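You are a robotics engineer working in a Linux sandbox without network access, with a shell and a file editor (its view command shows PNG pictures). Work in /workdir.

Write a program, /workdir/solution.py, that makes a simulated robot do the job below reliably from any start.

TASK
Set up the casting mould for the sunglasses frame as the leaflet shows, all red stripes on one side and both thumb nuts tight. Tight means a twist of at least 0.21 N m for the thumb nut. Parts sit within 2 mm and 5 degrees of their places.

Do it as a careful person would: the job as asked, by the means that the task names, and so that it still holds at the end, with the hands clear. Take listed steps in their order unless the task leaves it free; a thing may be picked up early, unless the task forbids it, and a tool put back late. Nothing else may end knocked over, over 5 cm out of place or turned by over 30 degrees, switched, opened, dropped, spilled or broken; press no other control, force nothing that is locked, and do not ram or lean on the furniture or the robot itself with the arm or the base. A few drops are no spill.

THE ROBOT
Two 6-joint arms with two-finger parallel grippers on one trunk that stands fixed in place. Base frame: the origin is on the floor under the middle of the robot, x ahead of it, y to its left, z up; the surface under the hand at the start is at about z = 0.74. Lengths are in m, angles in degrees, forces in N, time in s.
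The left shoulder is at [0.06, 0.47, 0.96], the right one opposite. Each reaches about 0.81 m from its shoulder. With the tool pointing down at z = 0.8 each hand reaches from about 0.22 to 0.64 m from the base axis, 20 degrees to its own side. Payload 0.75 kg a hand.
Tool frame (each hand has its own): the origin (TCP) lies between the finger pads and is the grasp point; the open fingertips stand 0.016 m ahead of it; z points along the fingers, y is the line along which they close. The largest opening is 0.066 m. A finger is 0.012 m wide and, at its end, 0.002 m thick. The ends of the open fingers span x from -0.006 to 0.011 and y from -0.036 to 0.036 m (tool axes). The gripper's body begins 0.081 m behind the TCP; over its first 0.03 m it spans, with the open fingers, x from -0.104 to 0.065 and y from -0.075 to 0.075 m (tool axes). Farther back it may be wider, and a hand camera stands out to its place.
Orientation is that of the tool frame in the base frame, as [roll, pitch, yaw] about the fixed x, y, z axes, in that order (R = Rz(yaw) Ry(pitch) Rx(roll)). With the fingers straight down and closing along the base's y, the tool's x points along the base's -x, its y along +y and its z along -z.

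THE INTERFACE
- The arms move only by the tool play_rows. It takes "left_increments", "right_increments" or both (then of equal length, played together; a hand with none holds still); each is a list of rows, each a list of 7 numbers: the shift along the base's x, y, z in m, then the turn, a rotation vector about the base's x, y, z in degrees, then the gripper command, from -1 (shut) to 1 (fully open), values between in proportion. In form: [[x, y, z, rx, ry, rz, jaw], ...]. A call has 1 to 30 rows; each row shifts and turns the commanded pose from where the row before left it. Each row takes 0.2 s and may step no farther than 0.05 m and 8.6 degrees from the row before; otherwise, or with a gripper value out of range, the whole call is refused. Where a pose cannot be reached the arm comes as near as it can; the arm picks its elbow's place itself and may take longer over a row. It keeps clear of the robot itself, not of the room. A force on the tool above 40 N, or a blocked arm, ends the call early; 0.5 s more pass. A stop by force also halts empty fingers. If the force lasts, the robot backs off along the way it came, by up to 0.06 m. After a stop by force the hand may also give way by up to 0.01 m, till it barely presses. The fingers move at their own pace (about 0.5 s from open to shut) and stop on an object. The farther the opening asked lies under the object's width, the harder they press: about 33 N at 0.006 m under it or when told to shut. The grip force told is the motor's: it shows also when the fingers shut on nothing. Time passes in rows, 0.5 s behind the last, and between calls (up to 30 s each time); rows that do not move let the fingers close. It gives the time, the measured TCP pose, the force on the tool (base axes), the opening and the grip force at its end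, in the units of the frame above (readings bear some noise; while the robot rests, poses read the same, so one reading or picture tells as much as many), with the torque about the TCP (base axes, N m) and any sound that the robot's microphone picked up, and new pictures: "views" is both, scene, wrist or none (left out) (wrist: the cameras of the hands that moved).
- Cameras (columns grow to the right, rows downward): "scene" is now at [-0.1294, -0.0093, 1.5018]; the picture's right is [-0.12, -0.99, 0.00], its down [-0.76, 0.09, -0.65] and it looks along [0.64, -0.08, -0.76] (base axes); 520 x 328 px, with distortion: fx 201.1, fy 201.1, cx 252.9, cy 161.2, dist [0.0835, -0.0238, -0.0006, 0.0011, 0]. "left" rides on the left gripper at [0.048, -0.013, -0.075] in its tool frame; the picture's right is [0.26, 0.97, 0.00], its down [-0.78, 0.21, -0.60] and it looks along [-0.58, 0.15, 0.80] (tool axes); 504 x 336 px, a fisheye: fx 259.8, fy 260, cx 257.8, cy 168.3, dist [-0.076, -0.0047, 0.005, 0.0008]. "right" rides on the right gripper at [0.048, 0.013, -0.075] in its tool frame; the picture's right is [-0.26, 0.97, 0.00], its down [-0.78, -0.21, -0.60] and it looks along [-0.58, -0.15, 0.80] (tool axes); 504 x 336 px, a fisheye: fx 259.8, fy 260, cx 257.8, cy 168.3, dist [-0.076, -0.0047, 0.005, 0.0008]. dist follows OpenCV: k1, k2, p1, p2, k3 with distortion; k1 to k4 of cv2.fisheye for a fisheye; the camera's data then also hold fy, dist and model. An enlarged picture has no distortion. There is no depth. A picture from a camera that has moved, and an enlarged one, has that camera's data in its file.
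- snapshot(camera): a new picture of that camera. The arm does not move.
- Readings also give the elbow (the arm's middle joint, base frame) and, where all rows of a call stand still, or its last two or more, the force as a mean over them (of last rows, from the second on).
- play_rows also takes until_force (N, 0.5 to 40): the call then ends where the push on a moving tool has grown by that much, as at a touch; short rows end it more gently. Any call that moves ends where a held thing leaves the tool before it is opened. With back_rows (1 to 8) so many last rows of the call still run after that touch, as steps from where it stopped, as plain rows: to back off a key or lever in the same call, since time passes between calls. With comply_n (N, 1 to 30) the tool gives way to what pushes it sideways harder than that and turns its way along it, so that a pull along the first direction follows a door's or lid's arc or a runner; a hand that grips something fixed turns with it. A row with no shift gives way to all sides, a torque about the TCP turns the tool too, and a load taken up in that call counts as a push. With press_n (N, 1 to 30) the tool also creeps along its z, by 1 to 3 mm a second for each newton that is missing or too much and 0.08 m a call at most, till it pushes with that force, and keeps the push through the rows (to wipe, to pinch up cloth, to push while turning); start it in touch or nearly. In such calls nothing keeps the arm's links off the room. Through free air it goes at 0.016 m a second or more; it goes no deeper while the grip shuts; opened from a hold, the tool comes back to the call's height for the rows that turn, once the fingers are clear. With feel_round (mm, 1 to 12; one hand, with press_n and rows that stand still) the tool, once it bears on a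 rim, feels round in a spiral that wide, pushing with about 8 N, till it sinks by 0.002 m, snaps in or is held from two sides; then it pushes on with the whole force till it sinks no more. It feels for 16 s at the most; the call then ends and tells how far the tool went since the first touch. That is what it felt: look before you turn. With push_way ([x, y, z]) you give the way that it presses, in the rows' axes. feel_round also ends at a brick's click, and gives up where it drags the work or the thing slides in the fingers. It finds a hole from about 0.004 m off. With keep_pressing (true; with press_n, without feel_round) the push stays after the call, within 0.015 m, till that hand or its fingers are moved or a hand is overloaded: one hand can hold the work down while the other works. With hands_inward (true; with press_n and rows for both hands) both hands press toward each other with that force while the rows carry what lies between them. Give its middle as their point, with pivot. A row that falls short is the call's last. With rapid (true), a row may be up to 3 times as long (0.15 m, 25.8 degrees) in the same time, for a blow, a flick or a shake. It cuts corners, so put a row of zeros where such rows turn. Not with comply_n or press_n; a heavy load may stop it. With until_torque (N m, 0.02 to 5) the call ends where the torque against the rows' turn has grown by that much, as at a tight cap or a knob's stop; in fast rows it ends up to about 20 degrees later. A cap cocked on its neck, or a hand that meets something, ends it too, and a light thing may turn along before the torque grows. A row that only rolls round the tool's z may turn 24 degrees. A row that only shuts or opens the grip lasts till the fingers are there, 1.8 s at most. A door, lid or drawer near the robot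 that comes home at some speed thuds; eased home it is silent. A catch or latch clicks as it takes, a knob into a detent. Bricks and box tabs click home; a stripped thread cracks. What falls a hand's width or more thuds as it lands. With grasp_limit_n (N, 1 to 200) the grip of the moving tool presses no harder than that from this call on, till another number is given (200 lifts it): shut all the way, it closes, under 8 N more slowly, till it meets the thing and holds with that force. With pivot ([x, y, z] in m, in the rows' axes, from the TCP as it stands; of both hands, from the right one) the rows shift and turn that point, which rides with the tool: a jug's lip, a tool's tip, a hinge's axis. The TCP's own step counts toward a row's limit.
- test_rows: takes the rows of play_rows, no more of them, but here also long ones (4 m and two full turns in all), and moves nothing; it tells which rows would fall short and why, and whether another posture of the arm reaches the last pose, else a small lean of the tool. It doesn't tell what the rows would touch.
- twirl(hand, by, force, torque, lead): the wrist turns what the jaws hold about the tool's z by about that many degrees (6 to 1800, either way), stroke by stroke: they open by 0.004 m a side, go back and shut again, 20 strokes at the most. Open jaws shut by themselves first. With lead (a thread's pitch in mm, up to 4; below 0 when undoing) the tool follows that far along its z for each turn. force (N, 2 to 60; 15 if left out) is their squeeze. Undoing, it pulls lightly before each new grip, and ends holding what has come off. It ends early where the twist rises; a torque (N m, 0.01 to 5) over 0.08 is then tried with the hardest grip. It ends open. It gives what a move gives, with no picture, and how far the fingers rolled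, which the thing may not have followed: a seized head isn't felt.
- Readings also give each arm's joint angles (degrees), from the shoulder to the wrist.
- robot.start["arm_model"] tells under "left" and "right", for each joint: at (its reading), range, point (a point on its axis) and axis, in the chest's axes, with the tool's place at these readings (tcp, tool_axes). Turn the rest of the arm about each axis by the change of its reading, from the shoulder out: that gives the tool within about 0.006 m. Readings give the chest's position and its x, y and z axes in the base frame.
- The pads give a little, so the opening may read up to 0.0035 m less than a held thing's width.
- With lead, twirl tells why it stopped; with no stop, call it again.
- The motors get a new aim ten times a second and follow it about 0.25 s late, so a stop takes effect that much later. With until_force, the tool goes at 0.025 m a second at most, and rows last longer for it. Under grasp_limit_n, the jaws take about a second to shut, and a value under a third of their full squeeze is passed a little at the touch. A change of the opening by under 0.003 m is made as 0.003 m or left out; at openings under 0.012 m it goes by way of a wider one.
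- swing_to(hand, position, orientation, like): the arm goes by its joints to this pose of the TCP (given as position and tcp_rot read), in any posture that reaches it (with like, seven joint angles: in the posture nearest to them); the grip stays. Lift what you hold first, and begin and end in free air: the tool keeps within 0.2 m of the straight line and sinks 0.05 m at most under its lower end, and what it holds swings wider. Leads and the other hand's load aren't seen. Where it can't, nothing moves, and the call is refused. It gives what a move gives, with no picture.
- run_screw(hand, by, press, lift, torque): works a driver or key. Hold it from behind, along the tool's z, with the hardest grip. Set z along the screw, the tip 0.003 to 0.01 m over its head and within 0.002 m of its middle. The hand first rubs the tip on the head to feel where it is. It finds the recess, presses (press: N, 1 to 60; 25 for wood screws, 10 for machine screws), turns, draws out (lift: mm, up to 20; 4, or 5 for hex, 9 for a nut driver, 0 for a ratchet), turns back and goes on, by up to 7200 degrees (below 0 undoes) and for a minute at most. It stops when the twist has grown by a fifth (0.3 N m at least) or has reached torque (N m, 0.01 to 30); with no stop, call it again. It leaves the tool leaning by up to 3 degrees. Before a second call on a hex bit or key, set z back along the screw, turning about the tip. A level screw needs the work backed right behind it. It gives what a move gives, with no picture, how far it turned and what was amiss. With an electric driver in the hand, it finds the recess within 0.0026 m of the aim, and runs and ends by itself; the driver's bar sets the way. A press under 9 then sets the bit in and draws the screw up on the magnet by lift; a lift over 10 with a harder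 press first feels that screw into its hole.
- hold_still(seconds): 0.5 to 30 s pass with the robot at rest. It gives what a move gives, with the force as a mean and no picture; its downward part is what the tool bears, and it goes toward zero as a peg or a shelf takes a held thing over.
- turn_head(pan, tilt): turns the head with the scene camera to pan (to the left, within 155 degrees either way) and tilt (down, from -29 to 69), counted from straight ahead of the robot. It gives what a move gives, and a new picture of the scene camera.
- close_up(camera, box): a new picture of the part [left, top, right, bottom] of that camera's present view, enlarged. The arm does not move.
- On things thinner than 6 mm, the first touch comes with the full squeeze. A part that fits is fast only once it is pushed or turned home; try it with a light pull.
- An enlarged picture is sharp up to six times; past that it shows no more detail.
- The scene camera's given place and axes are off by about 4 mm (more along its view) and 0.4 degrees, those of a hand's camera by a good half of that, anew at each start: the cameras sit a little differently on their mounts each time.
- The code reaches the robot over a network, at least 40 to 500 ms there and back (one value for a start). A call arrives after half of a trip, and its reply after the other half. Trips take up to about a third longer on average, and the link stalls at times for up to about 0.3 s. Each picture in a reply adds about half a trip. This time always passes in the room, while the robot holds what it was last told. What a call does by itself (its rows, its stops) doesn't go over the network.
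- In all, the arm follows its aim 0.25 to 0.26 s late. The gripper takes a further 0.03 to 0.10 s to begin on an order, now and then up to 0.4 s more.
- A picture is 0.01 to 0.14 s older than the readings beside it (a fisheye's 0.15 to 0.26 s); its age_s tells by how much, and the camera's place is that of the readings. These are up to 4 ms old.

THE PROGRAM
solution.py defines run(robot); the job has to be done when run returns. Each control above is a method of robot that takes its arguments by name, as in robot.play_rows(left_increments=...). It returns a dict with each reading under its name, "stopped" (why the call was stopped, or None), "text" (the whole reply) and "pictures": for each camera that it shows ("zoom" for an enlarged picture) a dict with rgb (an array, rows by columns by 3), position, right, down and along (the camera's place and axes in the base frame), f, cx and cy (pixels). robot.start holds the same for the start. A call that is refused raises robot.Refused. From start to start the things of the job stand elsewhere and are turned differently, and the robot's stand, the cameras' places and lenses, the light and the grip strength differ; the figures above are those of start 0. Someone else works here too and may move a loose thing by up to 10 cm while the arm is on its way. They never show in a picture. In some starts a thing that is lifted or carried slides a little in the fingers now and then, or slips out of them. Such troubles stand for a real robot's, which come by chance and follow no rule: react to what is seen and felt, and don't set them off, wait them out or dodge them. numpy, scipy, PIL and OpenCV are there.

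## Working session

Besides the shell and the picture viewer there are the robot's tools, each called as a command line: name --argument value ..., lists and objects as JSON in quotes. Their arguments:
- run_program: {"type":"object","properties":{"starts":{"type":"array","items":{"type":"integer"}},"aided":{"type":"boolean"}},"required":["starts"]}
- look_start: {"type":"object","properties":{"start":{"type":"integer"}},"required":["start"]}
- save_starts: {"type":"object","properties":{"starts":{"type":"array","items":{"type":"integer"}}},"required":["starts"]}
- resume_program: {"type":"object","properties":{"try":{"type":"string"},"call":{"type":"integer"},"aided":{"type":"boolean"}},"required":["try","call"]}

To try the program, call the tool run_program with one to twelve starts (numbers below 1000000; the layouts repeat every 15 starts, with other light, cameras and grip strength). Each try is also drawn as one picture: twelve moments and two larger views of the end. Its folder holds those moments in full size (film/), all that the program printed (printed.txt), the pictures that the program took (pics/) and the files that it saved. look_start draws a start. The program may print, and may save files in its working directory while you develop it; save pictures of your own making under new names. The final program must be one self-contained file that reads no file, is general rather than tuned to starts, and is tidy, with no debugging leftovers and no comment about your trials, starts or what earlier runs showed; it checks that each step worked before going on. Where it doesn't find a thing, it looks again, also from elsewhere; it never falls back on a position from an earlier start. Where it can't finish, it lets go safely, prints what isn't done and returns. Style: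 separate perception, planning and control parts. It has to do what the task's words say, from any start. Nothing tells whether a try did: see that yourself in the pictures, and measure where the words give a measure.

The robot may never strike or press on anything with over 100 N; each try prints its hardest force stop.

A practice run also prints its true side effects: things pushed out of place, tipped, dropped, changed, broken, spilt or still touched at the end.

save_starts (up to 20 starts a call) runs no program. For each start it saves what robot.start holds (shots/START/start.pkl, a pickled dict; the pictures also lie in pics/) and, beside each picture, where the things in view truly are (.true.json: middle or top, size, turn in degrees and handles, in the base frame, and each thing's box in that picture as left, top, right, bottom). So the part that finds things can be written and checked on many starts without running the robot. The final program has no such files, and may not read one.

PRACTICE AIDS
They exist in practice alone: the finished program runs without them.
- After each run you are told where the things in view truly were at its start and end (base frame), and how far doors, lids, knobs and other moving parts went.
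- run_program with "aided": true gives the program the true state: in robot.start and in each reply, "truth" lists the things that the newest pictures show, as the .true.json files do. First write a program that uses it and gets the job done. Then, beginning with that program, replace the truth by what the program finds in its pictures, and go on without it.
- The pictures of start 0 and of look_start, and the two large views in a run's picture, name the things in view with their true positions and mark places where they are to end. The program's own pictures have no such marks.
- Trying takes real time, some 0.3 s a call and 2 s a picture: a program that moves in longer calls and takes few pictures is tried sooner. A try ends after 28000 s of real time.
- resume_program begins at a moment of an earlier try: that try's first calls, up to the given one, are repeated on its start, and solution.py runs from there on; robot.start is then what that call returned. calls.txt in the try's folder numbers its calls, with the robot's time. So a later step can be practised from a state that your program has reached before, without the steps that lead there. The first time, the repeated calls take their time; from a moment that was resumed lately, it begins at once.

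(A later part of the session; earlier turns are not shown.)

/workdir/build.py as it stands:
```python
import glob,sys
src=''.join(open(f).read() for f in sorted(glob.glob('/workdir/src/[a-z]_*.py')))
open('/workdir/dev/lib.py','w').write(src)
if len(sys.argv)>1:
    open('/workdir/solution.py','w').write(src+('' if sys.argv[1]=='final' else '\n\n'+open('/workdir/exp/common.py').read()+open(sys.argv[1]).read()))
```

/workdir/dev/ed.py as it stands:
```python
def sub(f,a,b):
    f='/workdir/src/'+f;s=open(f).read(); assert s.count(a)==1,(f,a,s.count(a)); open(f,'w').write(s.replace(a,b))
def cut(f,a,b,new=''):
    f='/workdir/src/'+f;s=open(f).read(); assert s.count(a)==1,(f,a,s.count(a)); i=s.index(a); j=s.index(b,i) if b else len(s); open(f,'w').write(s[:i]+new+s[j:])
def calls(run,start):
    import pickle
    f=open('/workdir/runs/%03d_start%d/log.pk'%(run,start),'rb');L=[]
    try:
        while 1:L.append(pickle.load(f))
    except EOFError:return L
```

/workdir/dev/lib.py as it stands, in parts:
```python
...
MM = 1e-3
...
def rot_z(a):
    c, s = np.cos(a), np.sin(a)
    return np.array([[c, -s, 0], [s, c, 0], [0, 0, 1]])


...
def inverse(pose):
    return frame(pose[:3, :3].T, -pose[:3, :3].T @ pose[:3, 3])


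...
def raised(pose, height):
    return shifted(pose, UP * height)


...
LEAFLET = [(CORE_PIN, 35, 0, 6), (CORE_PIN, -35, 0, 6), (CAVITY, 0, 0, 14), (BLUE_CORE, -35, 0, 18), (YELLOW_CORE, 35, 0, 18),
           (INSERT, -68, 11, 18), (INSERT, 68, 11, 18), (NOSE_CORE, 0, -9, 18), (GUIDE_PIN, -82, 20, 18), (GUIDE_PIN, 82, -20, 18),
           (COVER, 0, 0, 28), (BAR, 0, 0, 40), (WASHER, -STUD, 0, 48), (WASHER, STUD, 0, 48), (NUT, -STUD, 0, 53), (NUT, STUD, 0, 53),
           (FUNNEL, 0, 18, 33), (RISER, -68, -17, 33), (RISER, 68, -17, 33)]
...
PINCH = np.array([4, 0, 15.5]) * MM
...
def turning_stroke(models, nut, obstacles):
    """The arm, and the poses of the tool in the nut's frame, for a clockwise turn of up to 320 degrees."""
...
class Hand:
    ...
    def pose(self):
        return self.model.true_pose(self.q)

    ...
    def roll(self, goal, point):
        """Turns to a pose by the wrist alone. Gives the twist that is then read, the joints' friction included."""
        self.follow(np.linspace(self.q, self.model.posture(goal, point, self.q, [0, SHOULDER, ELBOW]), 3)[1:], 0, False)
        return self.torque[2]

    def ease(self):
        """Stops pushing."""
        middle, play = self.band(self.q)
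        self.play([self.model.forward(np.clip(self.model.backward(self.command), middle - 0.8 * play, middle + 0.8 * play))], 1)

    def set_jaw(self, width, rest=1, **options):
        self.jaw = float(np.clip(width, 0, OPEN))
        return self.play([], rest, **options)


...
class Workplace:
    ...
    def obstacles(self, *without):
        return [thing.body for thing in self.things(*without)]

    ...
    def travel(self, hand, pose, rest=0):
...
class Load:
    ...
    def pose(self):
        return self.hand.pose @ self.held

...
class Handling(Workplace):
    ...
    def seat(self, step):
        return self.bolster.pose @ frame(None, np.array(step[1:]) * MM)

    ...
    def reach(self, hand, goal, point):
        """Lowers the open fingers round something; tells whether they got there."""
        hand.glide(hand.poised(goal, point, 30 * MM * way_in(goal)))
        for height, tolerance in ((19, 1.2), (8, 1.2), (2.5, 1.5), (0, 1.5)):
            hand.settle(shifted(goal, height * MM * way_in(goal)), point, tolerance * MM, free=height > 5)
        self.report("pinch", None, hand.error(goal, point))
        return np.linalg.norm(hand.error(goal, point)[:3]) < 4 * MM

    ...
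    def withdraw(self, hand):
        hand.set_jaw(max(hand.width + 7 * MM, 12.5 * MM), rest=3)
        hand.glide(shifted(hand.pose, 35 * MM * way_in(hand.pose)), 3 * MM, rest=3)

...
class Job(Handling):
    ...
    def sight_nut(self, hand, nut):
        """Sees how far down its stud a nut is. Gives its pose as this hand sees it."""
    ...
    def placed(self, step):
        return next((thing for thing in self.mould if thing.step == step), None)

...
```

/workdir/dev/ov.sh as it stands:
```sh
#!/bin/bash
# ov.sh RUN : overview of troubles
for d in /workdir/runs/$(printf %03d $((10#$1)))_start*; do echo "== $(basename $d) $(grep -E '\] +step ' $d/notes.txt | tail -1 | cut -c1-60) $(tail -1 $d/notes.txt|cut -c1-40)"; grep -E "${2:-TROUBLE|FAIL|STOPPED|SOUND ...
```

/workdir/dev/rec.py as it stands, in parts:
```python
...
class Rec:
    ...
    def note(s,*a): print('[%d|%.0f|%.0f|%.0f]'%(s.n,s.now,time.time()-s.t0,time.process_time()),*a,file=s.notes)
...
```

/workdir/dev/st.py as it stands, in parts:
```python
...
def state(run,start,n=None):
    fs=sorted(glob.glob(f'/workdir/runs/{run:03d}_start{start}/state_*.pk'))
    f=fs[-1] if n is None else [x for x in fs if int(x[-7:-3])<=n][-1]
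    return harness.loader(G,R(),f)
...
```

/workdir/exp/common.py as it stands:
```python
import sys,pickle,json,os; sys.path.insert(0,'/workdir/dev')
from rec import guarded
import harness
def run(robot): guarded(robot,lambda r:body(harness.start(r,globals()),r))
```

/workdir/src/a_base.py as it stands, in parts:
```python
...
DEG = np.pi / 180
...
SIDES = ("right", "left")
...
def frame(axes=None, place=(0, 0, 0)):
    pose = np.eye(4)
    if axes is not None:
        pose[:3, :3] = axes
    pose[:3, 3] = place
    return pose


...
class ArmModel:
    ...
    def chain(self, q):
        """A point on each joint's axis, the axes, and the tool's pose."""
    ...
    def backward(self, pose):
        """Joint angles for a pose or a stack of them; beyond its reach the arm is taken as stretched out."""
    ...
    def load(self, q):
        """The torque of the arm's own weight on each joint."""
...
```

run_program --starts '[46,33,21,23,26,29]' --aided true

```text
start 46: the program ran to its end; ended at 3005 s after 1308 calls; force stops 0; side effects: none; picture: runs/032_start46/film.png
truly, at the start (base frame, m): cavity plate middle [0.354, 0.198, 0.766], turned -97.0 degrees; cover plate middle [0.45, 0.187, 0.765], turned -97.0 degrees; clamp bar middle [0.53, 0.178, 0.763], turned -97.0 degrees; blue lens core middle [0.423, -0.496, 0.763], turned -104.0 degrees; yellow lens core middle [0.343, -0.264, 0.763], turned -126.0 degrees; nose core middle [0.33, -0.366, 0.763], turned 4.0 degrees; core pin middle [0.478, -0.506, 0.751], turned 45.0 degrees; vent riser middle [0.537, -0.297, 0.767], turned -90.0 degrees; hinge insert middle [0.402, -0.242, 0.751], turned -98.0 degrees; guide pin middle [0.414, -0.396, 0.756], turned -90.0 degrees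; core pin middle [0.378, -0.506, 0.752], turned 75.0 degrees; thick washer middle [0.471, -0.339, 0.761], turned -90.0 degrees; vent riser middle [0.583, -0.452, 0.762], turned -39.0 degrees; pouring funnel middle [0.583, -0.336, 0.762], turned -70.0 degrees; thumb nut middle [0.549, -0.497, 0.759], turned -156.0 degrees; thumb nut middle [0.529, -0.425, 0.759], turned -30.0 degrees
truly, at the end (base frame, m): cavity plate middle [0.385, -0.09, 0.761], turned -91.0 degrees; cover plate middle [0.385, -0.09, 0.774], turned -91.0 degrees; clamp bar middle [0.385, -0.089, 0.784], turned -91.0 degrees; blue lens core middle [0.385, -0.056, 0.769], turned -91.0 degrees; yellow lens core middle [0.384, -0.124, 0.769], turned -91.0 degrees; nose core middle [0.376, -0.09, 0.769], turned -91.0 degrees; guide pin middle [0.364, -0.172, 0.769], turned 169.0 degrees; thick washer middle [0.387, 0.007, 0.79], turned 29.0 degrees; vent riser middle [0.367, -0.158, 0.795], turned 49.0 degrees; hinge insert middle [0.396, -0.022, 0.769], turned -91.0 degrees; guide pin middle [0.406, -0.008, 0.769], turned -135.0 degrees; thick washer middle [0.384, -0.187, 0.79], turned -71.0 degrees; vent riser middle [0.369, -0.022, 0.795], turned 64.0 degrees; pouring funnel middle [0.403, -0.09, 0.795], turned -36.0 degrees; thumb nut middle [0.387, 0.007, 0.8], turned 83.0 degrees; thumb nut middle [0.384, -0.187, 0.8], turned 120.0 degrees

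start 33: the program ran to its end; ended at 2915 s after 1399 calls; force stops 0; side effects: none; picture: runs/032_start33/film.png
truly, at the start (base frame, m): cavity plate middle [0.506, 0.233, 0.766], turned -91.0 degrees; cover plate middle [0.603, 0.232, 0.765], turned -91.0 degrees; clamp bar middle [0.683, 0.231, 0.763], turned -91.0 degrees; blue lens core middle [0.474, -0.376, 0.763], turned 35.0 degrees; yellow lens core middle [0.462, -0.251, 0.763], turned -90.0 degrees; nose core middle [0.498, -0.409, 0.763], turned -137.0 degrees; hinge insert middle [0.493, -0.19, 0.751], turned -125.0 degrees; core pin middle [0.502, -0.458, 0.754], turned -30.0 degrees; hinge insert middle [0.519, -0.264, 0.756], turned -90.0 degrees; vent riser middle [0.553, -0.457, 0.762], turned -153.0 degrees; pouring funnel middle [0.642, -0.325, 0.767], turned -90.0 degrees; thumb nut middle [0.554, -0.35, 0.759], turned 36.0 degrees; thumb nut middle [0.599, -0.436, 0.759], turned -11.0 degrees; right mould parts board middle [0.554, -0.325, 0.751], turned -90.0 degrees; bolster plate middle [0.629, -0.045, 0.775], turned -90.0 degrees; left mould parts board middle [0.591, 0.232, 0.749], turned -91.0 degrees
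truly, at the end (base frame, m): cavity plate middle [0.443, -0.041, 0.761], turned -91.0 degrees; cover plate middle [0.443, -0.04, 0.774], turned -91.0 degrees; clamp bar middle [0.444, -0.041, 0.784], turned -91.0 degrees; blue lens core middle [0.443, -0.007, 0.769], turned -90.0 degrees; yellow lens core middle [0.443, -0.075, 0.769], turned -90.0 degrees; nose core middle [0.434, -0.041, 0.769], turned -91.0 degrees; thick washer middle [0.445, 0.056, 0.79], turned -102.0 degrees; vent riser middle [0.425, -0.108, 0.795], turned -115.0 degrees; thick washer middle [0.443, -0.137, 0.79], turned -174.0 degrees; vent riser middle [0.427, 0.028, 0.795], turned 72.0 degrees; pouring funnel middle [0.461, -0.041, 0.795], turned -52.0 degrees; thumb nut middle [0.442, -0.138, 0.8], turned -51.0 degrees; thumb nut middle [0.444, 0.056, 0.8], turned 138.0 degrees

start 21: the program ran to its end; ended at 2774 s after 1250 calls; force stops 0; side effects: none; picture: runs/032_start21/film.png
truly, at the start (base frame, m): cavity plate middle [0.369, 0.177, 0.766], turned -66.0 degrees; cover plate middle [0.457, 0.217, 0.765], turned -66.0 degrees; clamp bar middle [0.53, 0.249, 0.763], turned -66.0 degrees; blue lens core middle [0.378, -0.372, 0.763], turned -143.0 degrees; yellow lens core middle [0.352, -0.266, 0.763], turned -141.0 degrees; nose core middle [0.55, -0.42, 0.763], turned 111.0 degrees; hinge insert middle [0.414, -0.273, 0.756], turned -90.0 degrees; core pin middle [0.583, -0.437, 0.754], turned 138.0 degrees; thick washer middle [0.471, -0.283, 0.761], turned -90.0 degrees; vent riser middle [0.508, -0.23, 0.754], turned -162.0 degrees; hinge insert middle [0.315, -0.353, 0.751], turned 174.0 degrees; core pin middle [0.326, -0.506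, 0.751], turned 135.0 degrees; thick washer middle [0.471, -0.339, 0.761], turned -90.0 degrees; vent riser middle [0.537, -0.453, 0.767], turned -90.0 degrees; pouring funnel middle [0.605, -0.349, 0.752], turned 95.0 degrees; thumb nut middle [0.416, -0.478, 0.759], turned 26.0 degrees
truly, at the end (base frame, m): cavity plate middle [0.383, -0.1, 0.761], turned -89.0 degrees; cover plate middle [0.383, -0.101, 0.774], turned -89.0 degrees; clamp bar middle [0.383, -0.101, 0.784], turned -89.0 degrees; blue lens core middle [0.383, -0.066, 0.769], turned -89.0 degrees; yellow lens core middle [0.384, -0.135, 0.769], turned -89.0 degrees; nose core middle [0.374, -0.1, 0.769], turned -89.0 degrees; hinge insert middle [0.393, -0.032, 0.769], turned 92.0 degrees; guide pin middle [0.365, -0.183, 0.769], turned 12.0 degrees; thick washer middle [0.382, -0.003, 0.79], turned 25.0 degrees; vent riser middle [0.368, -0.169, 0.795], turned 129.0 degrees; hinge insert middle [0.395, -0.168, 0.769], turned 91.0 degrees; guide pin middle [0.401, -0.018, 0.769], turned 47.0 degrees; thick washer middle [0.386, -0.197, 0.79], turned 74.0 degrees; vent riser middle [0.365, -0.033, 0.795], turned 37.0 degrees; pouring funnel middle [0.402, -0.1, 0.795], turned 22.0 degrees; thumb nut middle [0.382, -0.003, 0.8], turned 169.0 degrees

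start 23: the program ran to its end; ended at 2923 s after 1456 calls; force stops 0; side effects: none; picture: runs/032_start23/film.png
truly, at the start (base frame, m): cavity plate middle [0.445, 0.233, 0.766], turned -90.0 degrees; cover plate middle [0.542, 0.234, 0.765], turned -90.0 degrees; clamp bar middle [0.622, 0.234, 0.763], turned -90.0 degrees; blue lens core middle [0.389, -0.394, 0.763], turned 147.0 degrees; yellow lens core middle [0.466, -0.364, 0.763], turned 97.0 degrees; nose core middle [0.655, -0.257, 0.747], turned -59.0 degrees; hinge insert middle [0.464, -0.223, 0.756], turned -90.0 degrees; guide pin middle [0.396, -0.456, 0.751], turned 134.0 degrees; core pin middle [0.365, -0.22, 0.754], turned -64.0 degrees; thick washer middle [0.521, -0.233, 0.761], turned -90.0 degrees; vent riser middle [0.634, -0.179, 0.746], turned -29.0 degrees; hinge insert middle [0.409, -0.193, 0.751], turned -97.0 degrees; core pin middle [0.556, -0.457, 0.751], turned -173.0 degrees; thick washer middle [0.521, -0.289, 0.761], turned -90.0 degrees; vent riser middle [0.633, -0.33, 0.762], turned 65.0 degrees; pouring funnel middle [0.501, -0.48, 0.752], turned -113.0 degrees
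truly, at the end (base frame, m): cavity plate middle [0.397, -0.04, 0.761], turned -90.0 degrees; cover plate middle [0.397, -0.04, 0.774], turned -90.0 degrees; clamp bar middle [0.397, -0.039, 0.784], turned -90.0 degrees; blue lens core middle [0.397, -0.006, 0.769], turned -90.0 degrees; yellow lens core middle [0.396, -0.074, 0.769], turned -90.0 degrees; nose core middle [0.388, -0.04, 0.769], turned 90.0 degrees; hinge insert middle [0.408, 0.029, 0.769], turned 90.0 degrees; thick washer middle [0.398, 0.057, 0.79], turned 34.0 degrees; vent riser middle [0.379, -0.107, 0.795], turned -172.0 degrees; guide pin middle [0.417, 0.042, 0.769], turned 142.0 degrees; thick washer middle [0.396, -0.137, 0.79], turned -68.0 degrees; vent riser middle [0.38, 0.029, 0.795], turned 94.0 degrees; pouring funnel middle [0.415, -0.039, 0.795], turned 106.0 degrees; thumb nut middle [0.396, -0.137, 0.8], turned 154.0 degrees; thumb nut middle [0.398, 0.057, 0.8], turned -15.0 degrees; right mould parts board middle [0.498, -0.326, 0.751], turned -90.0 degrees

start 26: the program ran to its end; ended at 3149 s after 1520 calls; force stops 2, the hardest at 67 N; side effects: none; picture: runs/032_start26/film.png
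truly, at the start (base frame, m): cavity plate middle [0.482, 0.224, 0.766], turned -106.0 degrees; cover plate middle [0.575, 0.197, 0.765], turned -106.0 degrees; clamp bar middle [0.651, 0.174, 0.763], turned -106.0 degrees; blue lens core middle [0.496, -0.403, 0.763], turned 49.0 degrees; yellow lens core middle [0.457, -0.301, 0.763], turned -90.0 degrees; nose core middle [0.467, -0.521, 0.75], turned -5.0 degrees; hinge insert middle [0.417, -0.262, 0.751], turned 81.0 degrees; core pin middle [0.416, -0.303, 0.754], turned 45.0 degrees; vent riser middle [0.48, -0.226, 0.746], turned 3.0 degrees; hinge insert middle [0.593, -0.509, 0.751], turned 12.0 degrees; guide pin middle [0.421, -0.386, 0.751], turned -88.0 degrees; core pin middle [0.416, -0.426, 0.754], turned -120.0 degrees; thick washer middle [0.571, -0.339, 0.761], turned -90.0 degrees; vent riser middle [0.637, -0.453, 0.767], turned -90.0 degrees; pouring funnel middle [0.683, -0.384, 0.762], turned 135.0 degrees; thumb nut middle [0.632, -0.328, 0.759], turned -61.0 degrees
truly, at the end (base frame, m): cavity plate middle [0.412, -0.087, 0.761], turned -93.0 degrees; cover plate middle [0.412, -0.087, 0.774], turned -93.0 degrees; clamp bar middle [0.412, -0.087, 0.784], turned -93.0 degrees; blue lens core middle [0.414, -0.054, 0.769], turned -93.0 degrees; yellow lens core middle [0.41, -0.122, 0.769], turned -93.0 degrees; nose core middle [0.403, -0.087, 0.769], turned 87.0 degrees; vent riser middle [0.392, -0.154, 0.795], turned -50.0 degrees; thick washer middle [0.407, -0.185, 0.79], turned 154.0 degrees; vent riser middle [0.399, -0.018, 0.795], turned -47.0 degrees; pouring funnel middle [0.43, -0.089, 0.795], turned 143.0 degrees; thumb nut middle [0.418, 0.009, 0.8], turned -48.0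 degrees; thumb nut middle [0.407, -0.184, 0.8], turned -59.0 degrees; right mould parts board middle [0.549, -0.375, 0.751], turned -90.0 degrees

start 29: the program ran to its end; ended at 2809 s after 1315 calls; force stops 0; side effects: none; picture: runs/032_start29/film.png
truly, at the start (base frame, m): cavity plate middle [0.387, 0.249, 0.766], turned -79.0 degrees; cover plate middle [0.482, 0.268, 0.765], turned -79.0 degrees; clamp bar middle [0.561, 0.284, 0.763], turned -79.0 degrees; blue lens core middle [0.37, -0.447, 0.763], turned 74.0 degrees; yellow lens core middle [0.357, -0.251, 0.763], turned -90.0 degrees; nose core middle [0.468, -0.338, 0.763], turned 155.0 degrees; hinge insert middle [0.329, -0.19, 0.751], turned -64.0 degrees; guide pin middle [0.275, -0.069, 0.751], turned 1.0 degrees; core pin middle [0.414, -0.387, 0.759], turned -90.0 degrees; thick washer middle [0.471, -0.233, 0.761], turned -90.0 degrees; vent riser middle [0.537, -0.247, 0.767], turned -90.0 degrees; hinge insert middle [0.438, -0.19, 0.751], turned -104.0 degrees; core pin middle [0.425, -0.459, 0.754], turned 49.0 degrees; thick washer middle [0.471, -0.289, 0.761], turned -90.0 degrees; vent riser middle [0.458, -0.473, 0.746], turned 1.0 degrees; pouring funnel middle [0.581, -0.265, 0.762], turned 175.0 degrees
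truly, at the end (base frame, m): cavity plate middle [0.392, -0.045, 0.761], turned -94.0 degrees; cover plate middle [0.392, -0.045, 0.774], turned -94.0 degrees; clamp bar middle [0.392, -0.044, 0.784], turned -94.0 degrees; blue lens core middle [0.394, -0.011, 0.769], turned -94.0 degrees; yellow lens core middle [0.39, -0.079, 0.769], turned -94.0 degrees; nose core middle [0.383, -0.044, 0.769], turned -94.0 degrees; thick washer middle [0.399, 0.053, 0.79], turned 96.0 degrees; vent riser middle [0.38, 0.025, 0.795], turned -147.0 degrees; hinge insert middle [0.408, 0.023, 0.769], turned 85.0 degrees; thick washer middle [0.384, -0.141, 0.79], turned 79.0 degrees; vent riser middle [0.37, -0.112, 0.795], turned 87.0 degrees; pouring funnel middle [0.41, -0.046, 0.795], turned -153.0 degrees; thumb nut middle [0.399, 0.052, 0.8], turned -125.0 degrees; thumb nut middle [0.384, -0.141, 0.8], turned 84.0 degrees; right mould parts board middle [0.448, -0.325, 0.751], turned -90.0 degrees; left mould parts board middle [0.471, 0.266, 0.749], turned -79.0 degrees
```

```bash
cd /workdir; W=130 dev/ov.sh 32 | sed 's/stopped in row [0-9]* //; s/(the readings.*//; s/; the commanded.*//' | grep -v "STOPPED.*torque grew" | cut -c1-150; for s in 46 33 21 23 26 29; do echo == $s; grep -E "wrench|YAW|turned" runs/032_start$s/notes.txt | awk '/turned/{if($0~/True/){print; f=1}; next} f' | sed -E 's/^\[([0-9]+)\|[0-9|]+\] */\1 /; s/thumb nut//; s/np.float64//g; s/[()]//g; s/ +/ /g; s/(cover|clamp) //g' | awk '/turned/{printf "\n%s snug T%s",$1,$4; next} /wrench/{printf "\n  %s%s%s%s w%.1f",$3,$4,$5,$6,$7*1000; y=1; next} /YAW/{if(y||!p) {$1="";$2="";printf " |%s",$0}; y=0; p=1} END{print ""}' | cut -c1-120; done
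```

```text
== 032_start21 [1204|2675|5241|206]   step  18 riser [1250|2774|5341|216] end RSS 556
83 aside riser right cost 1.40 w12 final True lean 3>55 q [ -7. 52. 80. -17. 102. -21.] end [ 380. -575. 740.]
96 aside riser right cost 1.18 w12 final True lean 55>55 q [-12. 54. 76. -9. 106. -13.] end [ 380. -575. 740.]
536 TROUBLE the guide pin does not go into its place
1250 DONE
== 032_start23 [1405|2821|5714|218]   step  18 riser [1456|2923|5836|231] end RSS 560
1312 TROUBLE the funnel does not go into its place
1456 DONE
== 032_start26 [1445|2980|5734|201]   step  18 riser [1520|3149|6027|220] end RSS 557
84 aside riser right cost 1.55 w12 final True lean 0>0 q [-17. 27. 116. -2. 36. -19.] end [ 380. -582. 746.]
98 aside riser right cost 1.35 w12 final True lean 90>0 q [-19. 25. 119. -1. 34. 139.] end [ 424. -575. 746.]
978 STOPPED play_rows (left hand): the force on the tool passed its limit at 40 N 
978 TROUBLE the left arm was stopped: (left hand): the force on the tool passed its limit at 40 N 
1383 STOPPED play_rows (right hand): the force on the tool passed its limit at 67 N 
1383 TROUBLE the right arm was stopped: (right hand): the force on the tool passed its limit at 67 N (the reading
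1479 TROUBLE the riser does not go into its place
1520 DONE
== 032_start29 [1271|2705|5607|205]   step  18 riser [1315|2808|5716|219] end RSS 562
1315 DONE
== 032_start33 [1349|2794|5815|193]   step  18 riser [1399|2915|5940|209] end RSS 559
318 TROUBLE the yellow lens core is not where it was
551 TROUBLE the guide pin does not go into its place
1399 DONE
== 032_start46 [1245|2860|5484|232]   step  18 riser [1308|3005|5702|247] end RSS 556
83 aside hinge insert right cost 1.68 w6 final True lean 0>0 q [62. 46. 77. -0. 58. 60.] end [281. -20. 745.]
96 aside hinge insert right cost 1.35 w6 final True lean 88>2 q [ 55. 33. 105. 0. 46. -8.] end [ 287. -150. 745.]
531 TROUBLE the guide pin does not go into its place
546 TROUBLE the guide pin does not go into its place
1274 TROUBLE the riser does not go into its place
1308 DONE
== 46

938 snug T-0.25 |  -88 -88 thumb 108
  [0.23,0.2,0.32,0.38] w23.5 |  -88 -89 thumb 93
  [0.39,0.42,0.33,0.17] w23.4 |  -89 -89 thumb 87
  [0.3,0.42,0.32,0.31] w23.3 |  -89 -89 thumb 85
1125 snug T-0.18
  [0.2,0.33,0.43,0.21] w24.4 |  -91 -91 thumb 122
  [0.26,0.36,0.48,0.37] w24.1 |  -91 -91 thumb 120
  [0.4,0.24,0.45,0.32] w24.0 |  -91 -91 thumb 120
== 33

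960 snug T-0.16 |  -84 -84 thumb 162
  [0.13,0.26,0.26,0.2] w24.2 |  -84 -84 thumb 151
  [0.26,0.22,0.18,0.25] w23.8 |  -84 -84 thumb 150
  [0.32,0.27,0.17,0.29] w23.4 |  -84 -83 thumb 146
  [0.35,0.17,0.14,0.25] w23.4 |  -84 -83 thumb 145
  [0.35,0.17,0.14,0.25] w24.2 |  -84 -83 thumb 145
1190 snug T-0.14
  [0.38,0.33,0.14,0.17] w24.2 |  -90 -90 thumb -48
  [0.28,0.25,0.18,0.15] w23.8 |  -90 -90 thumb -49
  [0.27,0.27,0.21,0.26] w23.8 |  -90 -90 thumb -49
  [0.29,0.25,0.16,0.14] w23.8 |  -90 -90 thumb -50
  [0.16,0.25,0.2,0.1] w24.2 |  -91 -90 thumb -51
  [0.24,0.28,0.23,0.15] w24.2 |  -91 -91 thumb -51
== 21

877 snug T-0.22 |  -87 -87 thumb -144
  [0.24,0.26,0.32,0.14] w24.4 |  -87 -87 thumb -164
  [0.14,0.2,0.29,0.25] w23.7 |  -86 -87 thumb -168
  [0.18,0.21,0.26,0.28] w23.5 |  -86 -86 thumb -170
  [0.29,0.38,0.46,0.37] w23.5 |  -87 -87 thumb 170
1068 snug T-0.15
  [0.25,0.29,0.15,0.11] w24.2 |  -89 -89 thumb -3
  [0.3,0.32,0.22,0.16] w23.9 |  -89 -89 thumb -5
  [0.36,0.36,0.23,0.24] w23.9 |  -89 -89 thumb -6
  [0.29,0.48,0.25,0.2] w23.7 |  -89 -89 thumb -6
== 23

853 snug T-0.09 |  -91 -91 thumb 13
948 snug T-0.04
1004 snug T-0.28
  [0.29,0.34,0.34,0.27] w24.2 |  -89 -89 thumb -11
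  [0.27,0.19,0.46,0.34] w24.2 |  -90 -90 thumb -12
  [0.29,0.22,0.48,0.51] w24.2 |  -90 -90 thumb -15
1209 snug T-0.15
  [0.31,0.25,0.17,0.3] w24.2 |  -90 -90 thumb 157
  [0.21,0.28,0.19,0.32] w23.8 |  -90 -90 thumb 156
  [0.24,0.28,0.18,0.32] w23.4 |  -90 -90 thumb 155
  [0.21,0.3,0.19,0.26] w23.4 |  -90 -90 thumb 155
  [0.18,0.33,0.24,0.33] w23.8 |  -90 -90 thumb 154
== 26

1052 snug T-0.2 |  -87 -87 thumb -17
  [0.22,0.32,0.29,0.17] w23.4 |  -87 -87 thumb -29
  [0.15,0.21,0.33,0.17] w24.1 |  -88 -88 thumb -31
  [0.22,0.12,0.34,0.23] w23.4 |  -88 -88 thumb -33
  [0.24,0.22,0.2,0.36] w23.1 |  -88 -88 thumb -43
1263 snug T-0.14
  [0.3,0.26,0.22,0.15] w23.4 |  -93 -93 thumb -53
  [0.16,0.26,0.2,0.13] w23.4 |  -93 -93 thumb -53
  [0.16,0.3,0.13,0.23] w23.4 |  -93 -93 thumb -54
  [0.21,0.31,0.3,0.25] w23.4 |  -93 -93 thumb -58
  [0.1,0.26,0.19,0.1] w24.5 |  -93 -93 thumb -59
  [0.11,0.19,0.21,0.14] w24.5 |  -93 -93 thumb -59
  [0.1,0.25,0.31,0.2] w24.1 |  -93 -93 thumb -60
== 29

895 snug T-0.14 |  -90 -90 thumb -119
  [0.12,0.3,0.23,0.24] w24.0 |  -90 -90 thumb -119
  [0.19,0.27,0.28,0.17] w23.7 |  -90 -90 thumb -120
  [0.14,0.25,0.34,0.29] w23.5 |  -90 -90 thumb -120
  [0.09,0.24,0.29,0.23] w23.4 |  -90 -90 thumb -121
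  [0.08,0.24,0.27,0.18] w24.0 |  -90 -90 thumb -121
  [0.17,0.29,0.27,0.21] w23.7 |  -90 -90 thumb -121
1128 snug T-0.15
  [0.31,0.24,0.09,0.26] w23.7 |  -94 -94
  [0.32,0.26,0.09,0.15] w23.4 |  -94 -94
  [0.26,0.3,0.2,0.2] w23.4 |  -94 -94
  [0.27,0.3,0.12,0.23] w23.4 |  -94 -94
  [0.32,0.23,0.07,0.22] w23.7 |  -94 -94
```

```bash
cd /workdir/dev; python3 - <<'E'
from ed import calls
import numpy as np,re
for run,sts in ((32,(46,33,21,23,26,29)),(31,(0,4,5,7,9,12))):
  for st in sts:
    L=[c for c in calls(run,st) if 'r' in c];o=[]
    for s in('left','right'):
        g=[c['r'][s+'_grasp_force'] for c in L if s+'_width' in c['r'] and .022<c['r'][s+'_width']<.027 and c['r'][s+'_grasp_force']>15]
        f=[c['r'][s+'_ft_torque'][2] for c in L if c.get('kw',{}).get('until_torque') and s+'_increments' in c['kw'] and not c['r']['stopped']]
        o.append('%s g%.1f free %.2f+-%.2f'%(s,np.median(g) if g else 0,np.mean(f) if f else 0,np.std(f) if f else 0))
    print(run,st,*o)
E
grep -E "STATE|stroke|turned" ../runs/032_start29/notes.txt | sed -n '/^\[8[6-9]/p;/^\[9[0-2]/p' | cut -c1-100; cat ../exp/n2.py 2>/dev/null | head -50
```

```text
32 46 left g33.0 free 0.05+-0.04 right g33.0 free 0.06+-0.05
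32 33 left g23.0 free 0.09+-0.02 right g23.0 free 0.08+-0.04
32 21 left g0.0 free 0.00+-0.00 right g33.0 free 0.07+-0.05
32 23 left g32.9 free 0.09+-0.09 right g33.0 free 0.04+-0.04
32 26 left g28.1 free 0.11+-0.04 right g28.0 free 0.08+-0.04
32 29 left g23.9 free 0.09+-0.04 right g24.0 free 0.08+-0.05
31 0 left g32.9 free 0.09+-0.05 right g33.1 free 0.00+-0.00
31 4 left g33.0 free 0.07+-0.03 right g33.0 free 0.04+-0.06
31 5 left g33.0 free 0.07+-0.03 right g33.0 free 0.04+-0.05
31 7 left g27.0 free 0.07+-0.04 right g27.0 free 0.06+-0.04
31 9 left g28.0 free 0.07+-0.04 right g28.0 free 0.06+-0.05
31 12 left g28.0 free 0.08+-0.04 right g28.0 free 0.03+-0.05
[860|1817|3685|169]   turned thumb nut False 0.12 0.0266 156.93510682573188
[863|1824|3701|169] STATE 863
[863|1824|3702|169]   stroke thumb nut left 43 1.0633726377548842
[863|1824|3702|169] STATE 863
[879|1870|3835|170]   turned thumb nut False 0.12 0.0266 157.60058668949105
[882|1876|3853|170] STATE 882
[882|1876|3854|171]   stroke thumb nut left 43 1.0633726377548842
[882|1876|3854|171] STATE 882
[895|1916|3983|172]   turned thumb nut True -0.14 0.0266 128.32677910620214
[898|1923|3993|172] STATE 898
[898|1923|3993|172]   stroke thumb nut left 5 1.0633726377548842
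[898|1923|3993|172] STATE 898
def body(J,r):
    nut=[t for t in J.mould if t.kind is NUT][-1];hand=J.hands['left'];s='left'
    nut.pose=J.seat(nut.step)
    def yaw():
        J.cameras.wide(s);T=[t for t in r.truth if 'nut' in t['name'] and t['centre'][2]>.79];return T[0]['yaw'] if T else None
    lean=-np.arctan2(PINCH[0],PINCH[2]+.2)
    def hold(a,z): 
        R=rot_z(-a*DEG)@rot_y(np.pi+lean);return frame(R,UP*z*MM-R@PINCH)
    def grip(a,z):
        hand.jaw=40*MM;J.travel(hand,raised(nut.pose@hold(a,2.5),36*MM),rest=4)
        seen=J.sight_mould(J.look_at(hand,nut,nut.pose),nut.middle,nut)[0]
        J.reach(hand,seen@nut.pose@hold(a,z),PINCH);hand.set_jaw(0,rest=5);return seen
    def steps(seen,a,z,n,d):
        out=[];base=hand.q-hand.model.joints_for(seen@nut.pose@hold(a,z));y=[]
        for k in range(1,n+1):
            hand.follow([base+hand.model.joints_for(seen@nut.pose@hold(a+d*(k-h),z)) for h in(.5,0)],0,False)
            out.append('%.2f'%hand.torque[2]);y.append(yaw())
        r.note('STEPS',a,z,d,'w',hand.width,' '.join(out),'| yaw',*y);return a+d*n
    def free(): hand.ease();J.withdraw(hand)
    opts=[a for a in(-30,150) if abs(hand.model.joints_for(nut.pose@hold(a+30,0))[5])<120*DEG];a0=opts[0];r.note('a0',a0)
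    out=J.tighten(nut,.12);r.note('stop',bool(out),yaw())
    if out: free()
    seen=grip(a0,2.5);a=steps(seen,a0,2.5,12,5);a=steps(seen,a,2.5,14,-5);a=steps(seen,a,2.5,22,5);free()
    seen=grip(a0,-8);a=steps(seen,a0,-8,12,5);a=steps(seen,a,-8,12,-5);a=steps(seen,a,-8,12,5);free()
    r.note('DONE')
```

```bash
cd /workdir/dev; grep -n "def load" -A10 ../src/a_base.py; grep -n "def chain" -A12 ../src/a_base.py; cat > fr.py <<'E'
from st import *
from ed import calls
from scipy.spatial.transform import Rotation
for run,st in ((32,29),(32,33),(32,46),(31,9),(31,7)):
    J=state(run,st,200);L=[c for c in calls(run,st) if 'r' in c];rows=[]
    for s in SIDES:
        M=J.models[s];prev=None
        for c in L:
            r=c['r']
            if s+'_position' not in r: continue
            P=frame(Rotation.from_euler('xyz',r[s+'_tcp_rot'],degrees=True).as_matrix(),r[s+'_position']);q=M.backward(P)
            if prev is not None and s+'_increments' in c.get('kw',{}) and not r['stopped'] and P[2,3]>.84 and r[s+'_grasp_force']<3:
                pts,ax,tool=M.chain(q);F=np.array(r[s+'_contact_force']);T=np.array(r[s+'_ft_torque'])
                tau=np.einsum('ij,ij->i',ax,T+np.cross(P[:3,3]-pts,F))
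                rows.append(np.r_[q-prev,tau,M.load(q)])
            prev=q
    R=np.array(rows);print(run,st,len(R))
    for j in range(6):
        m=np.abs(R[:,j])>3*DEG;s=np.sign(R[m,j]);t=R[m,6+j];l=R[m,12+j]
        A=np.c_[s,s*np.abs(l),np.ones(len(s)),l];x=np.linalg.lstsq(A,t,rcond=1e-3)[0];res=t-A@x
        se=res.std()*np.sqrt(np.diag(np.linalg.pinv(A.T@A)))
        print('  j%d n%d load %.2f..%.2f f0 %.3f+-%.3f c %.3f+-%.3f bias %.2f %.2f rms %.3f'%(j+1,m.sum(),*np.percentile(np.abs(l),[3,97]),-x[0],se[0],-x[1],se[1],x[2],x[3],res.std()))
E
python3 fr.py
```

```text
192:    def load(self, q):
193-        """The torque of the arm's own weight on each joint."""
194-        points, axes, tool = self.chain(q)
195-        shoulder, elbow, wrist = points[1:4]
196-        weights = ((7.7, shoulder + 0.68 * (elbow - shoulder)), (7.2, elbow + 0.63 * (wrist - elbow)),
197-                   (8.0, wrist + 0.105 * tool[:3, 2]))
198-        borne = np.array([[1, 1, 0, 0, 0, 0], [1, 1, 1, 0, 0, 0], [1, 1, 1, 1, 1, 1]])
199-        return sum(on * weight * (np.cross(UP, place - points) * axes).sum(1)
200-                   for on, (weight, place) in zip(borne, weights))
201-
202-    def true_chain(self, q):
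162:    def chain(self, q):
163-        """A point on each joint's axis, the axes, and the tool's pose."""
164-        upper = rot_z(q[0]) @ rot_y(q[1])
165-        elbow = self.shoulder + upper @ self.UPPER
166-        fore = upper @ rot_y(q[2] - np.pi / 2) @ rot_x(q[3])
167-        wrist = elbow + self.FORE * fore[:, 0]
168-        hand = fore @ rot_y(q[4]) @ rot_x(q[5])
169-        points = np.array([self.shoulder, self.shoulder, elbow, wrist, wrist, wrist])
170-        axes = np.array([UP, upper[:, 1], upper[:, 1], fore[:, 0], fore[:, 1], hand[:, 0]])
171-        return points, axes, frame(hand @ self.HAND_TO_TOOL, wrist + self.HAND * hand[:, 0])
172-
173-    def forward(self, q):
174-        return self.chain(q)[2]
32 29 156
  j1 n60 load 0.00..0.00 f0 0.206+-0.065 c -0.000+-0.000 bias 0.06 0.00 rms 0.501
  j2 n68 load 1.53..9.27 f0 0.194+-1.011 c -0.005+-0.122 bias -1.08 0.34 rms 1.301
  j3 n63 load 2.94..3.87 f0 8.094+-2.639 c -1.130+-0.737 bias 2.53 -0.59 rms 1.606
  j4 n38 load 0.01..0.28 f0 0.040+-0.071 c 0.291+-1.229 bias 0.08 -0.99 rms 0.230
  j5 n77 load 0.00..0.24 f0 0.105+-0.437 c -4.471+-3.806 bias -0.08 -4.33 rms 2.580
  j6 n92 load 0.00..0.00 f0 0.029+-0.004 c -0.000+-0.000 bias -0.00 0.00 rms 0.037
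32 33 150
  j1 n54 load 0.00..0.00 f0 0.239+-0.076 c -0.000+-0.000 bias 0.01 0.00 rms 0.552
  j2 n55 load 1.51..9.77 f0 0.841+-0.955 c -0.160+-0.112 bias -1.12 0.28 rms 1.250
  j3 n67 load 3.23..4.09 f0 1.657+-3.692 c 0.660+-0.993 bias -0.28 0.03 rms 1.787
  j4 n49 load 0.00..0.25 f0 0.083+-0.043 c -1.067+-0.368 bias -0.01 0.84 rms 0.196
  j5 n81 load 0.00..0.37 f0 -0.727+-0.508 c 0.309+-3.503 bias -0.62 1.55 rms 3.028
  j6 n92 load 0.00..0.00 f0 0.030+-0.005 c -0.000+-0.000 bias -0.01 -0.00 rms 0.043
32 46 138
  j1 n49 load 0.00..0.00 f0 0.273+-0.054 c -0.000+-0.000 bias -0.02 0.00 rms 0.379
  j2 n63 load 1.46..9.54 f0 1.093+-0.778 c -0.145+-0.096 bias -1.45 0.37 rms 1.180
  j3 n66 load 2.83..3.90 f0 -0.308+-2.739 c 1.252+-0.759 bias -0.36 0.12 rms 1.615
  j4 n36 load 0.00..0.15 f0 0.143+-0.053 c -2.801+-1.241 bias -0.04 1.25 rms 0.176
  j5 n81 load 0.00..0.25 f0 -0.005+-0.439 c -8.878+-5.822 bias -0.44 -1.17 rms 2.921
  j6 n80 load 0.00..0.00 f0 0.024+-0.005 c -0.000+-0.000 bias -0.00 0.00 rms 0.039
31 9 273
  j1 n69 load 0.00..0.00 f0 0.220+-0.049 c -0.000+-0.000 bias 0.03 0.00 rms 0.407
  j2 n94 load 1.55..9.32 f0 0.553+-1.276 c -0.079+-0.153 bias -1.27 0.38 rms 1.463
  j3 n76 load 3.04..3.88 f0 6.319+-2.831 c -0.440+-0.780 bias 2.73 -0.65 rms 1.374
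  j4 n48 load 0.00..0.31 f0 0.052+-0.037 c 0.344+-0.348 bias -0.04 -0.31 rms 0.185
  j5 n118 load 0.00..0.24 f0 0.261+-0.351 c -13.345+-4.377 bias -0.41 2.88 rms 2.689
  j6 n140 load 0.00..0.00 f0 0.018+-0.003 c -0.000+-0.000 bias 0.00 -0.00 rms 0.037
31 7 718
  j1 n377 load 0.00..0.00 f0 0.196+-0.020 c -0.000+-0.000 bias 0.02 0.00 rms 0.384
  j2 n413 load 1.45..9.22 f0 0.214+-0.122 c -0.030+-0.019 bias -0.64 0.23 rms 0.868
  j3 n416 load 2.64..3.78 f0 -0.389+-0.480 c 1.305+-0.147 bias -0.64 0.22 rms 0.963
  j4 n333 load 0.00..0.27 f0 0.044+-0.016 c -0.700+-0.167 bias 0.01 0.48 rms 0.201
  j5 n471 load 0.01..0.30 f0 -0.747+-0.170 c -2.834+-1.370 bias -0.08 -0.60 rms 2.281
  j6 n519 load 0.00..0.00 f0 0.028+-0.002 c -0.000+-nan bias -0.00 -0.00 rms 0.040/workdir/dev/fr.py:21: RuntimeWarning: invalid value encountered in sqrt
  se=res.std()*np.sqrt(np.diag(np.linalg.pinv(A.T@A)))
```

```bash
cd /workdir; cat > exp/n4.py <<'E'
def body(J,r):
    nut=J.placed(LEAFLET[14]);hand=J.hands['left'];s='left'
    def yaw():
        r.snapshot(camera=s);T=[t for t in r.truth if 'nut' in t['name'] and t['centre'][2]>.79];M=[t['yaw'] for t in r.truth if t['name'][:5] in('cover','clamp','cavit')]
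        return '%.1f'%(T[0]['yaw']-np.mean(M)) if T and M else '?'
    def about(hold,a): return frame(rot_z(-a*DEG))@hold
    def go(z,a):
        nut.pose=J.seat(nut.step);side,holds=turning_stroke([hand.model],nut.pose,J.obstacles(nut))
        h=raised(holds[8+np.abs(holds[8:-8,1,1]).argmax()],(z-1.5)*MM)
        hand.jaw=42*MM;J.travel(hand,raised(nut.pose@about(h,a),(38-z)*MM),rest=4)
        P=J.sight_nut(hand,nut);J.reach(hand,P@about(h,a),PINCH);return h
    def turn(tag,h,a,b,step,each=False):
        base=hand.pose@inverse(about(h,a));T=[];Y=[yaw()]
        for x in np.linspace(a,b,int(abs(b-a)/step)+1)[1:]:
            T.append('%.2f'%hand.roll(base@about(h,x),PINCH))
            if each: Y.append(yaw())
        w=hand.width;hand.ease();r.note('TURN',tag,'w%.1f'%(w/MM),' '.join(T),'|',*Y,*[yaw()][each:]);return base
    def strokes(tag,z,n,step=2.5,a=-15,b=15):
        h=go(z,a)
        for _ in range(n):
            hand.set_jaw(0,rest=4)
            try: base=turn(tag+str(z),h,a,b,step)
            finally: hand.set_jaw(42*MM,rest=3)
            hand.roll(base@about(h,a),PINCH)
        J.withdraw(hand)
    def safe(f,*a,**k):
        try: f(*a,**k)
        except Trouble as t: r.note('TURN trouble',t);hand.set_jaw(42*MM,rest=3);hand.ease();J.withdraw(hand)
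    def ramp(z):
        h=go(z,30);hand.set_jaw(0,rest=4);turn('back',h,30,-40,5,True);hand.set_jaw(42*MM,rest=3);hand.set_jaw(0,rest=4);turn('fore',h,-40,30,2.5,True);hand.set_jaw(42*MM,rest=3);J.withdraw(hand)
    safe(strokes,'mesh',-7,2);safe(strokes,'pad',1.5,2);safe(strokes,'pad',4,2);safe(strokes,'fast',1.5,2,50,-25,25);safe(strokes,'mesh',-10,2);safe(strokes,'mesh',-5,2)
    safe(ramp,1.5);safe(strokes,'pad',1.5,2);safe(strokes,'mesh',-7,2);safe(strokes,'pad',-1,2)
    r.note('DONE')
E
python3 build.py exp/n4.py; echo -n /workdir/runs/032_start29/state_0898.pk > exp/from.txt; sed -n '896,900p' runs/032_start29/calls.txt
```

```text
896 1917.6 s play_rows
897 1918.9 s play_rows
898 1923.0 s play_rows
899 1930.1 s play_rows
900 1935.6 s play_rows
```

resume_program --try "032_start29" --call 898 --aided true

```text
start 29: the program ran to its end; ended at 2640 s after 521 calls; force stops 0; side effects: none; picture: runs/033_start29/film.png
truly, at the start (base frame, m): cavity plate middle [0.387, 0.249, 0.766], turned -79.0 degrees; cover plate middle [0.482, 0.268, 0.765], turned -79.0 degrees; clamp bar middle [0.561, 0.284, 0.763], turned -79.0 degrees; blue lens core middle [0.37, -0.447, 0.763], turned 74.0 degrees; yellow lens core middle [0.357, -0.251, 0.763], turned -90.0 degrees; nose core middle [0.468, -0.338, 0.763], turned 155.0 degrees; hinge insert middle [0.329, -0.19, 0.751], turned -64.0 degrees; guide pin middle [0.275, -0.069, 0.751], turned 1.0 degrees; core pin middle [0.414, -0.387, 0.759], turned -90.0 degrees; thick washer middle [0.471, -0.233, 0.761], turned -90.0 degrees; vent riser middle [0.537, -0.247, 0.767], turned -90.0 degrees; hinge insert middle [0.438, -0.19, 0.751], turned -104.0 degrees; core pin middle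 [0.425, -0.459, 0.754], turned 49.0 degrees; thick washer middle [0.471, -0.289, 0.761], turned -90.0 degrees; vent riser middle [0.458, -0.473, 0.746], turned 1.0 degrees; pouring funnel middle [0.581, -0.265, 0.762], turned 175.0 degrees
truly, at the end (base frame, m): cavity plate middle [0.402, -0.042, 0.761], turned -92.0 degrees; cover plate middle [0.403, -0.043, 0.774], turned -92.0 degrees; clamp bar middle [0.403, -0.042, 0.784], turned -92.0 degrees; blue lens core middle [0.403, -0.008, 0.769], turned -91.0 degrees; yellow lens core middle [0.402, -0.076, 0.769], turned -91.0 degrees; nose core middle [0.393, -0.042, 0.769], turned -92.0 degrees; thick washer middle [0.406, 0.055, 0.79], turned 98.0 degrees; vent riser middle [0.536, -0.247, 0.767], turned -90.0 degrees; hinge insert middle [0.415, 0.026, 0.769], turned 88.0 degrees; thick washer middle [0.4, -0.139, 0.791], turned 81.0 degrees; vent riser middle [0.458, -0.473, 0.746], turned 1.0 degrees; pouring funnel middle [0.581, -0.265, 0.762], turned 175.0 degrees; thumb nut middle [0.406, 0.055, 0.8], turned -135.0 degrees; thumb nut middle [0.415, -0.347, 0.759], turned 117.0 degrees; bolster plate middle [0.403, -0.042, 0.775], turned -92.0 degrees; left mould parts board middle [0.471, 0.266, 0.749], turned -79.0 degrees
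```

```bash
cd /workdir; grep -E "TURN|SOUND|FAIL|STOPPED" runs/033_start29/notes.txt | sed -E 's/^\[([0-9]+)\|[0-9|]+\] */\1 /; s/0\.([0-9][0-9])/.\1/g' | cut -c1-420
```

```text
922 TURN mesh-7 w23.7 .14 .22 -.02 .06 .22 .24 .28 .27 .17 .20 .23 .16 | -29.0 -30.0
940 TURN mesh-7 w23.4 .19 .20 .16 .12 .06 .26 .33 .17 .29 .21 .21 .13 | -30.0 -31.0
969 TURN pad1.5 w26.6 .18 .17 .07 .12 .10 .14 .24 .26 .13 .16 .19 .17 | -31.0 -32.0
987 TURN pad1.5 w26.6 .23 .21 .18 .12 .17 .18 .26 .33 .26 .13 .21 .19 | -32.0 -33.0
1016 TURN pad4 w26.6 .20 .17 .14 .10 .21 .19 .31 .29 .30 .17 .29 .21 | -33.0 -34.0
1034 TURN pad4 w26.6 .22 .22 .16 .11 .10 .16 .28 .33 .33 .35 .23 .27 | -34.0 -35.0
1053 TURN fast1.5 w26.9 .26 | -34.7 -34.7
1060 TURN fast1.5 w26.9 .30 | -35.0 -35.0
1093 TURN mesh-10 w23.4 .27 .22 .18 .12 .12 .08 .05 .23 .19 .27 .25 .25 | -34.0 -35.0
1111 TURN mesh-10 w23.4 .25 .24 .32 .25 .36 .30 .31 .32 .35 .42 .57 .64 | -35.3 -38.0
1144 TURN mesh-5 w24.3 .28 .09 .28 .16 .16 .15 .11 .21 .26 .27 .28 .28 | -38.0 -39.0
1162 TURN mesh-5 w23.8 .30 .29 .28 .08 .26 .10 .02 .16 .03 .23 .22 .20 | -38.0 -39.0
1211 TURN back w26.7 -.24 -.26 -.26 -.25 -.32 -.32 -.24 -.20 -.11 -.25 -.23 -.18 -.15 -.16 | -39.0 -39.0 -39.0 -39.0 -39.0 -39.0 -38.0 -38.0 -38.0 -38.0 -38.0 -37.0 -37.0 -37.0 -37.0
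1272 TURN fore w26.6 .26 .24 .24 .25 .22 .18 .19 .22 .27 .31 .19 .20 .15 .09 .05 -.02 .15 .19 .23 .27 .15 .30 .11 .18 .19 .12 .24 .29 | -37.0 -37.0 -37.0 -37.0 -37.0 -37.0 -37.0 -37.0 -37.0 -38.0 -38.0 -38.0 -38.0 -38.0 -38.0 -38.0 -38.0 -38.0 -38.0 -38.0 -38.0 -39.0 -39.0 -39.0 -39.0 -39.0 -39.0 -39.0 -39.0
1300 TURN pad1.5 w26.6 .26 .32 .23 .22 .19 .15 .12 .11 .19 .22 .30 .17 | -39.0 -40.0
1318 TURN pad1.5 w26.6 .28 .30 .29 .20 .19 .19 .12 .12 .16 .26 .27 .35 | -40.0 -41.0
1348 TURN mesh-7 w24.3 .29 .28 .26 .28 .20 .19 .15 .17 .24 .26 .32 .33 | -41.0 -41.0
1366 TURN mesh-7 w23.7 .22 .25 .34 .34 .25 .25 .25 .25 .20 .31 .36 .28 | -42.0 -41.7
1397 TURN pad-1 w26.6 .18 .31 .26 .16 .18 .24 .24 .09 .23 .12 .24 .28 | -41.0 -42.0
1415 TURN pad-1 w26.6 .32 .31 .33 .21 .25 .18 .19 .11 .13 .09 .23 .30 | -42.0 -43.0
```

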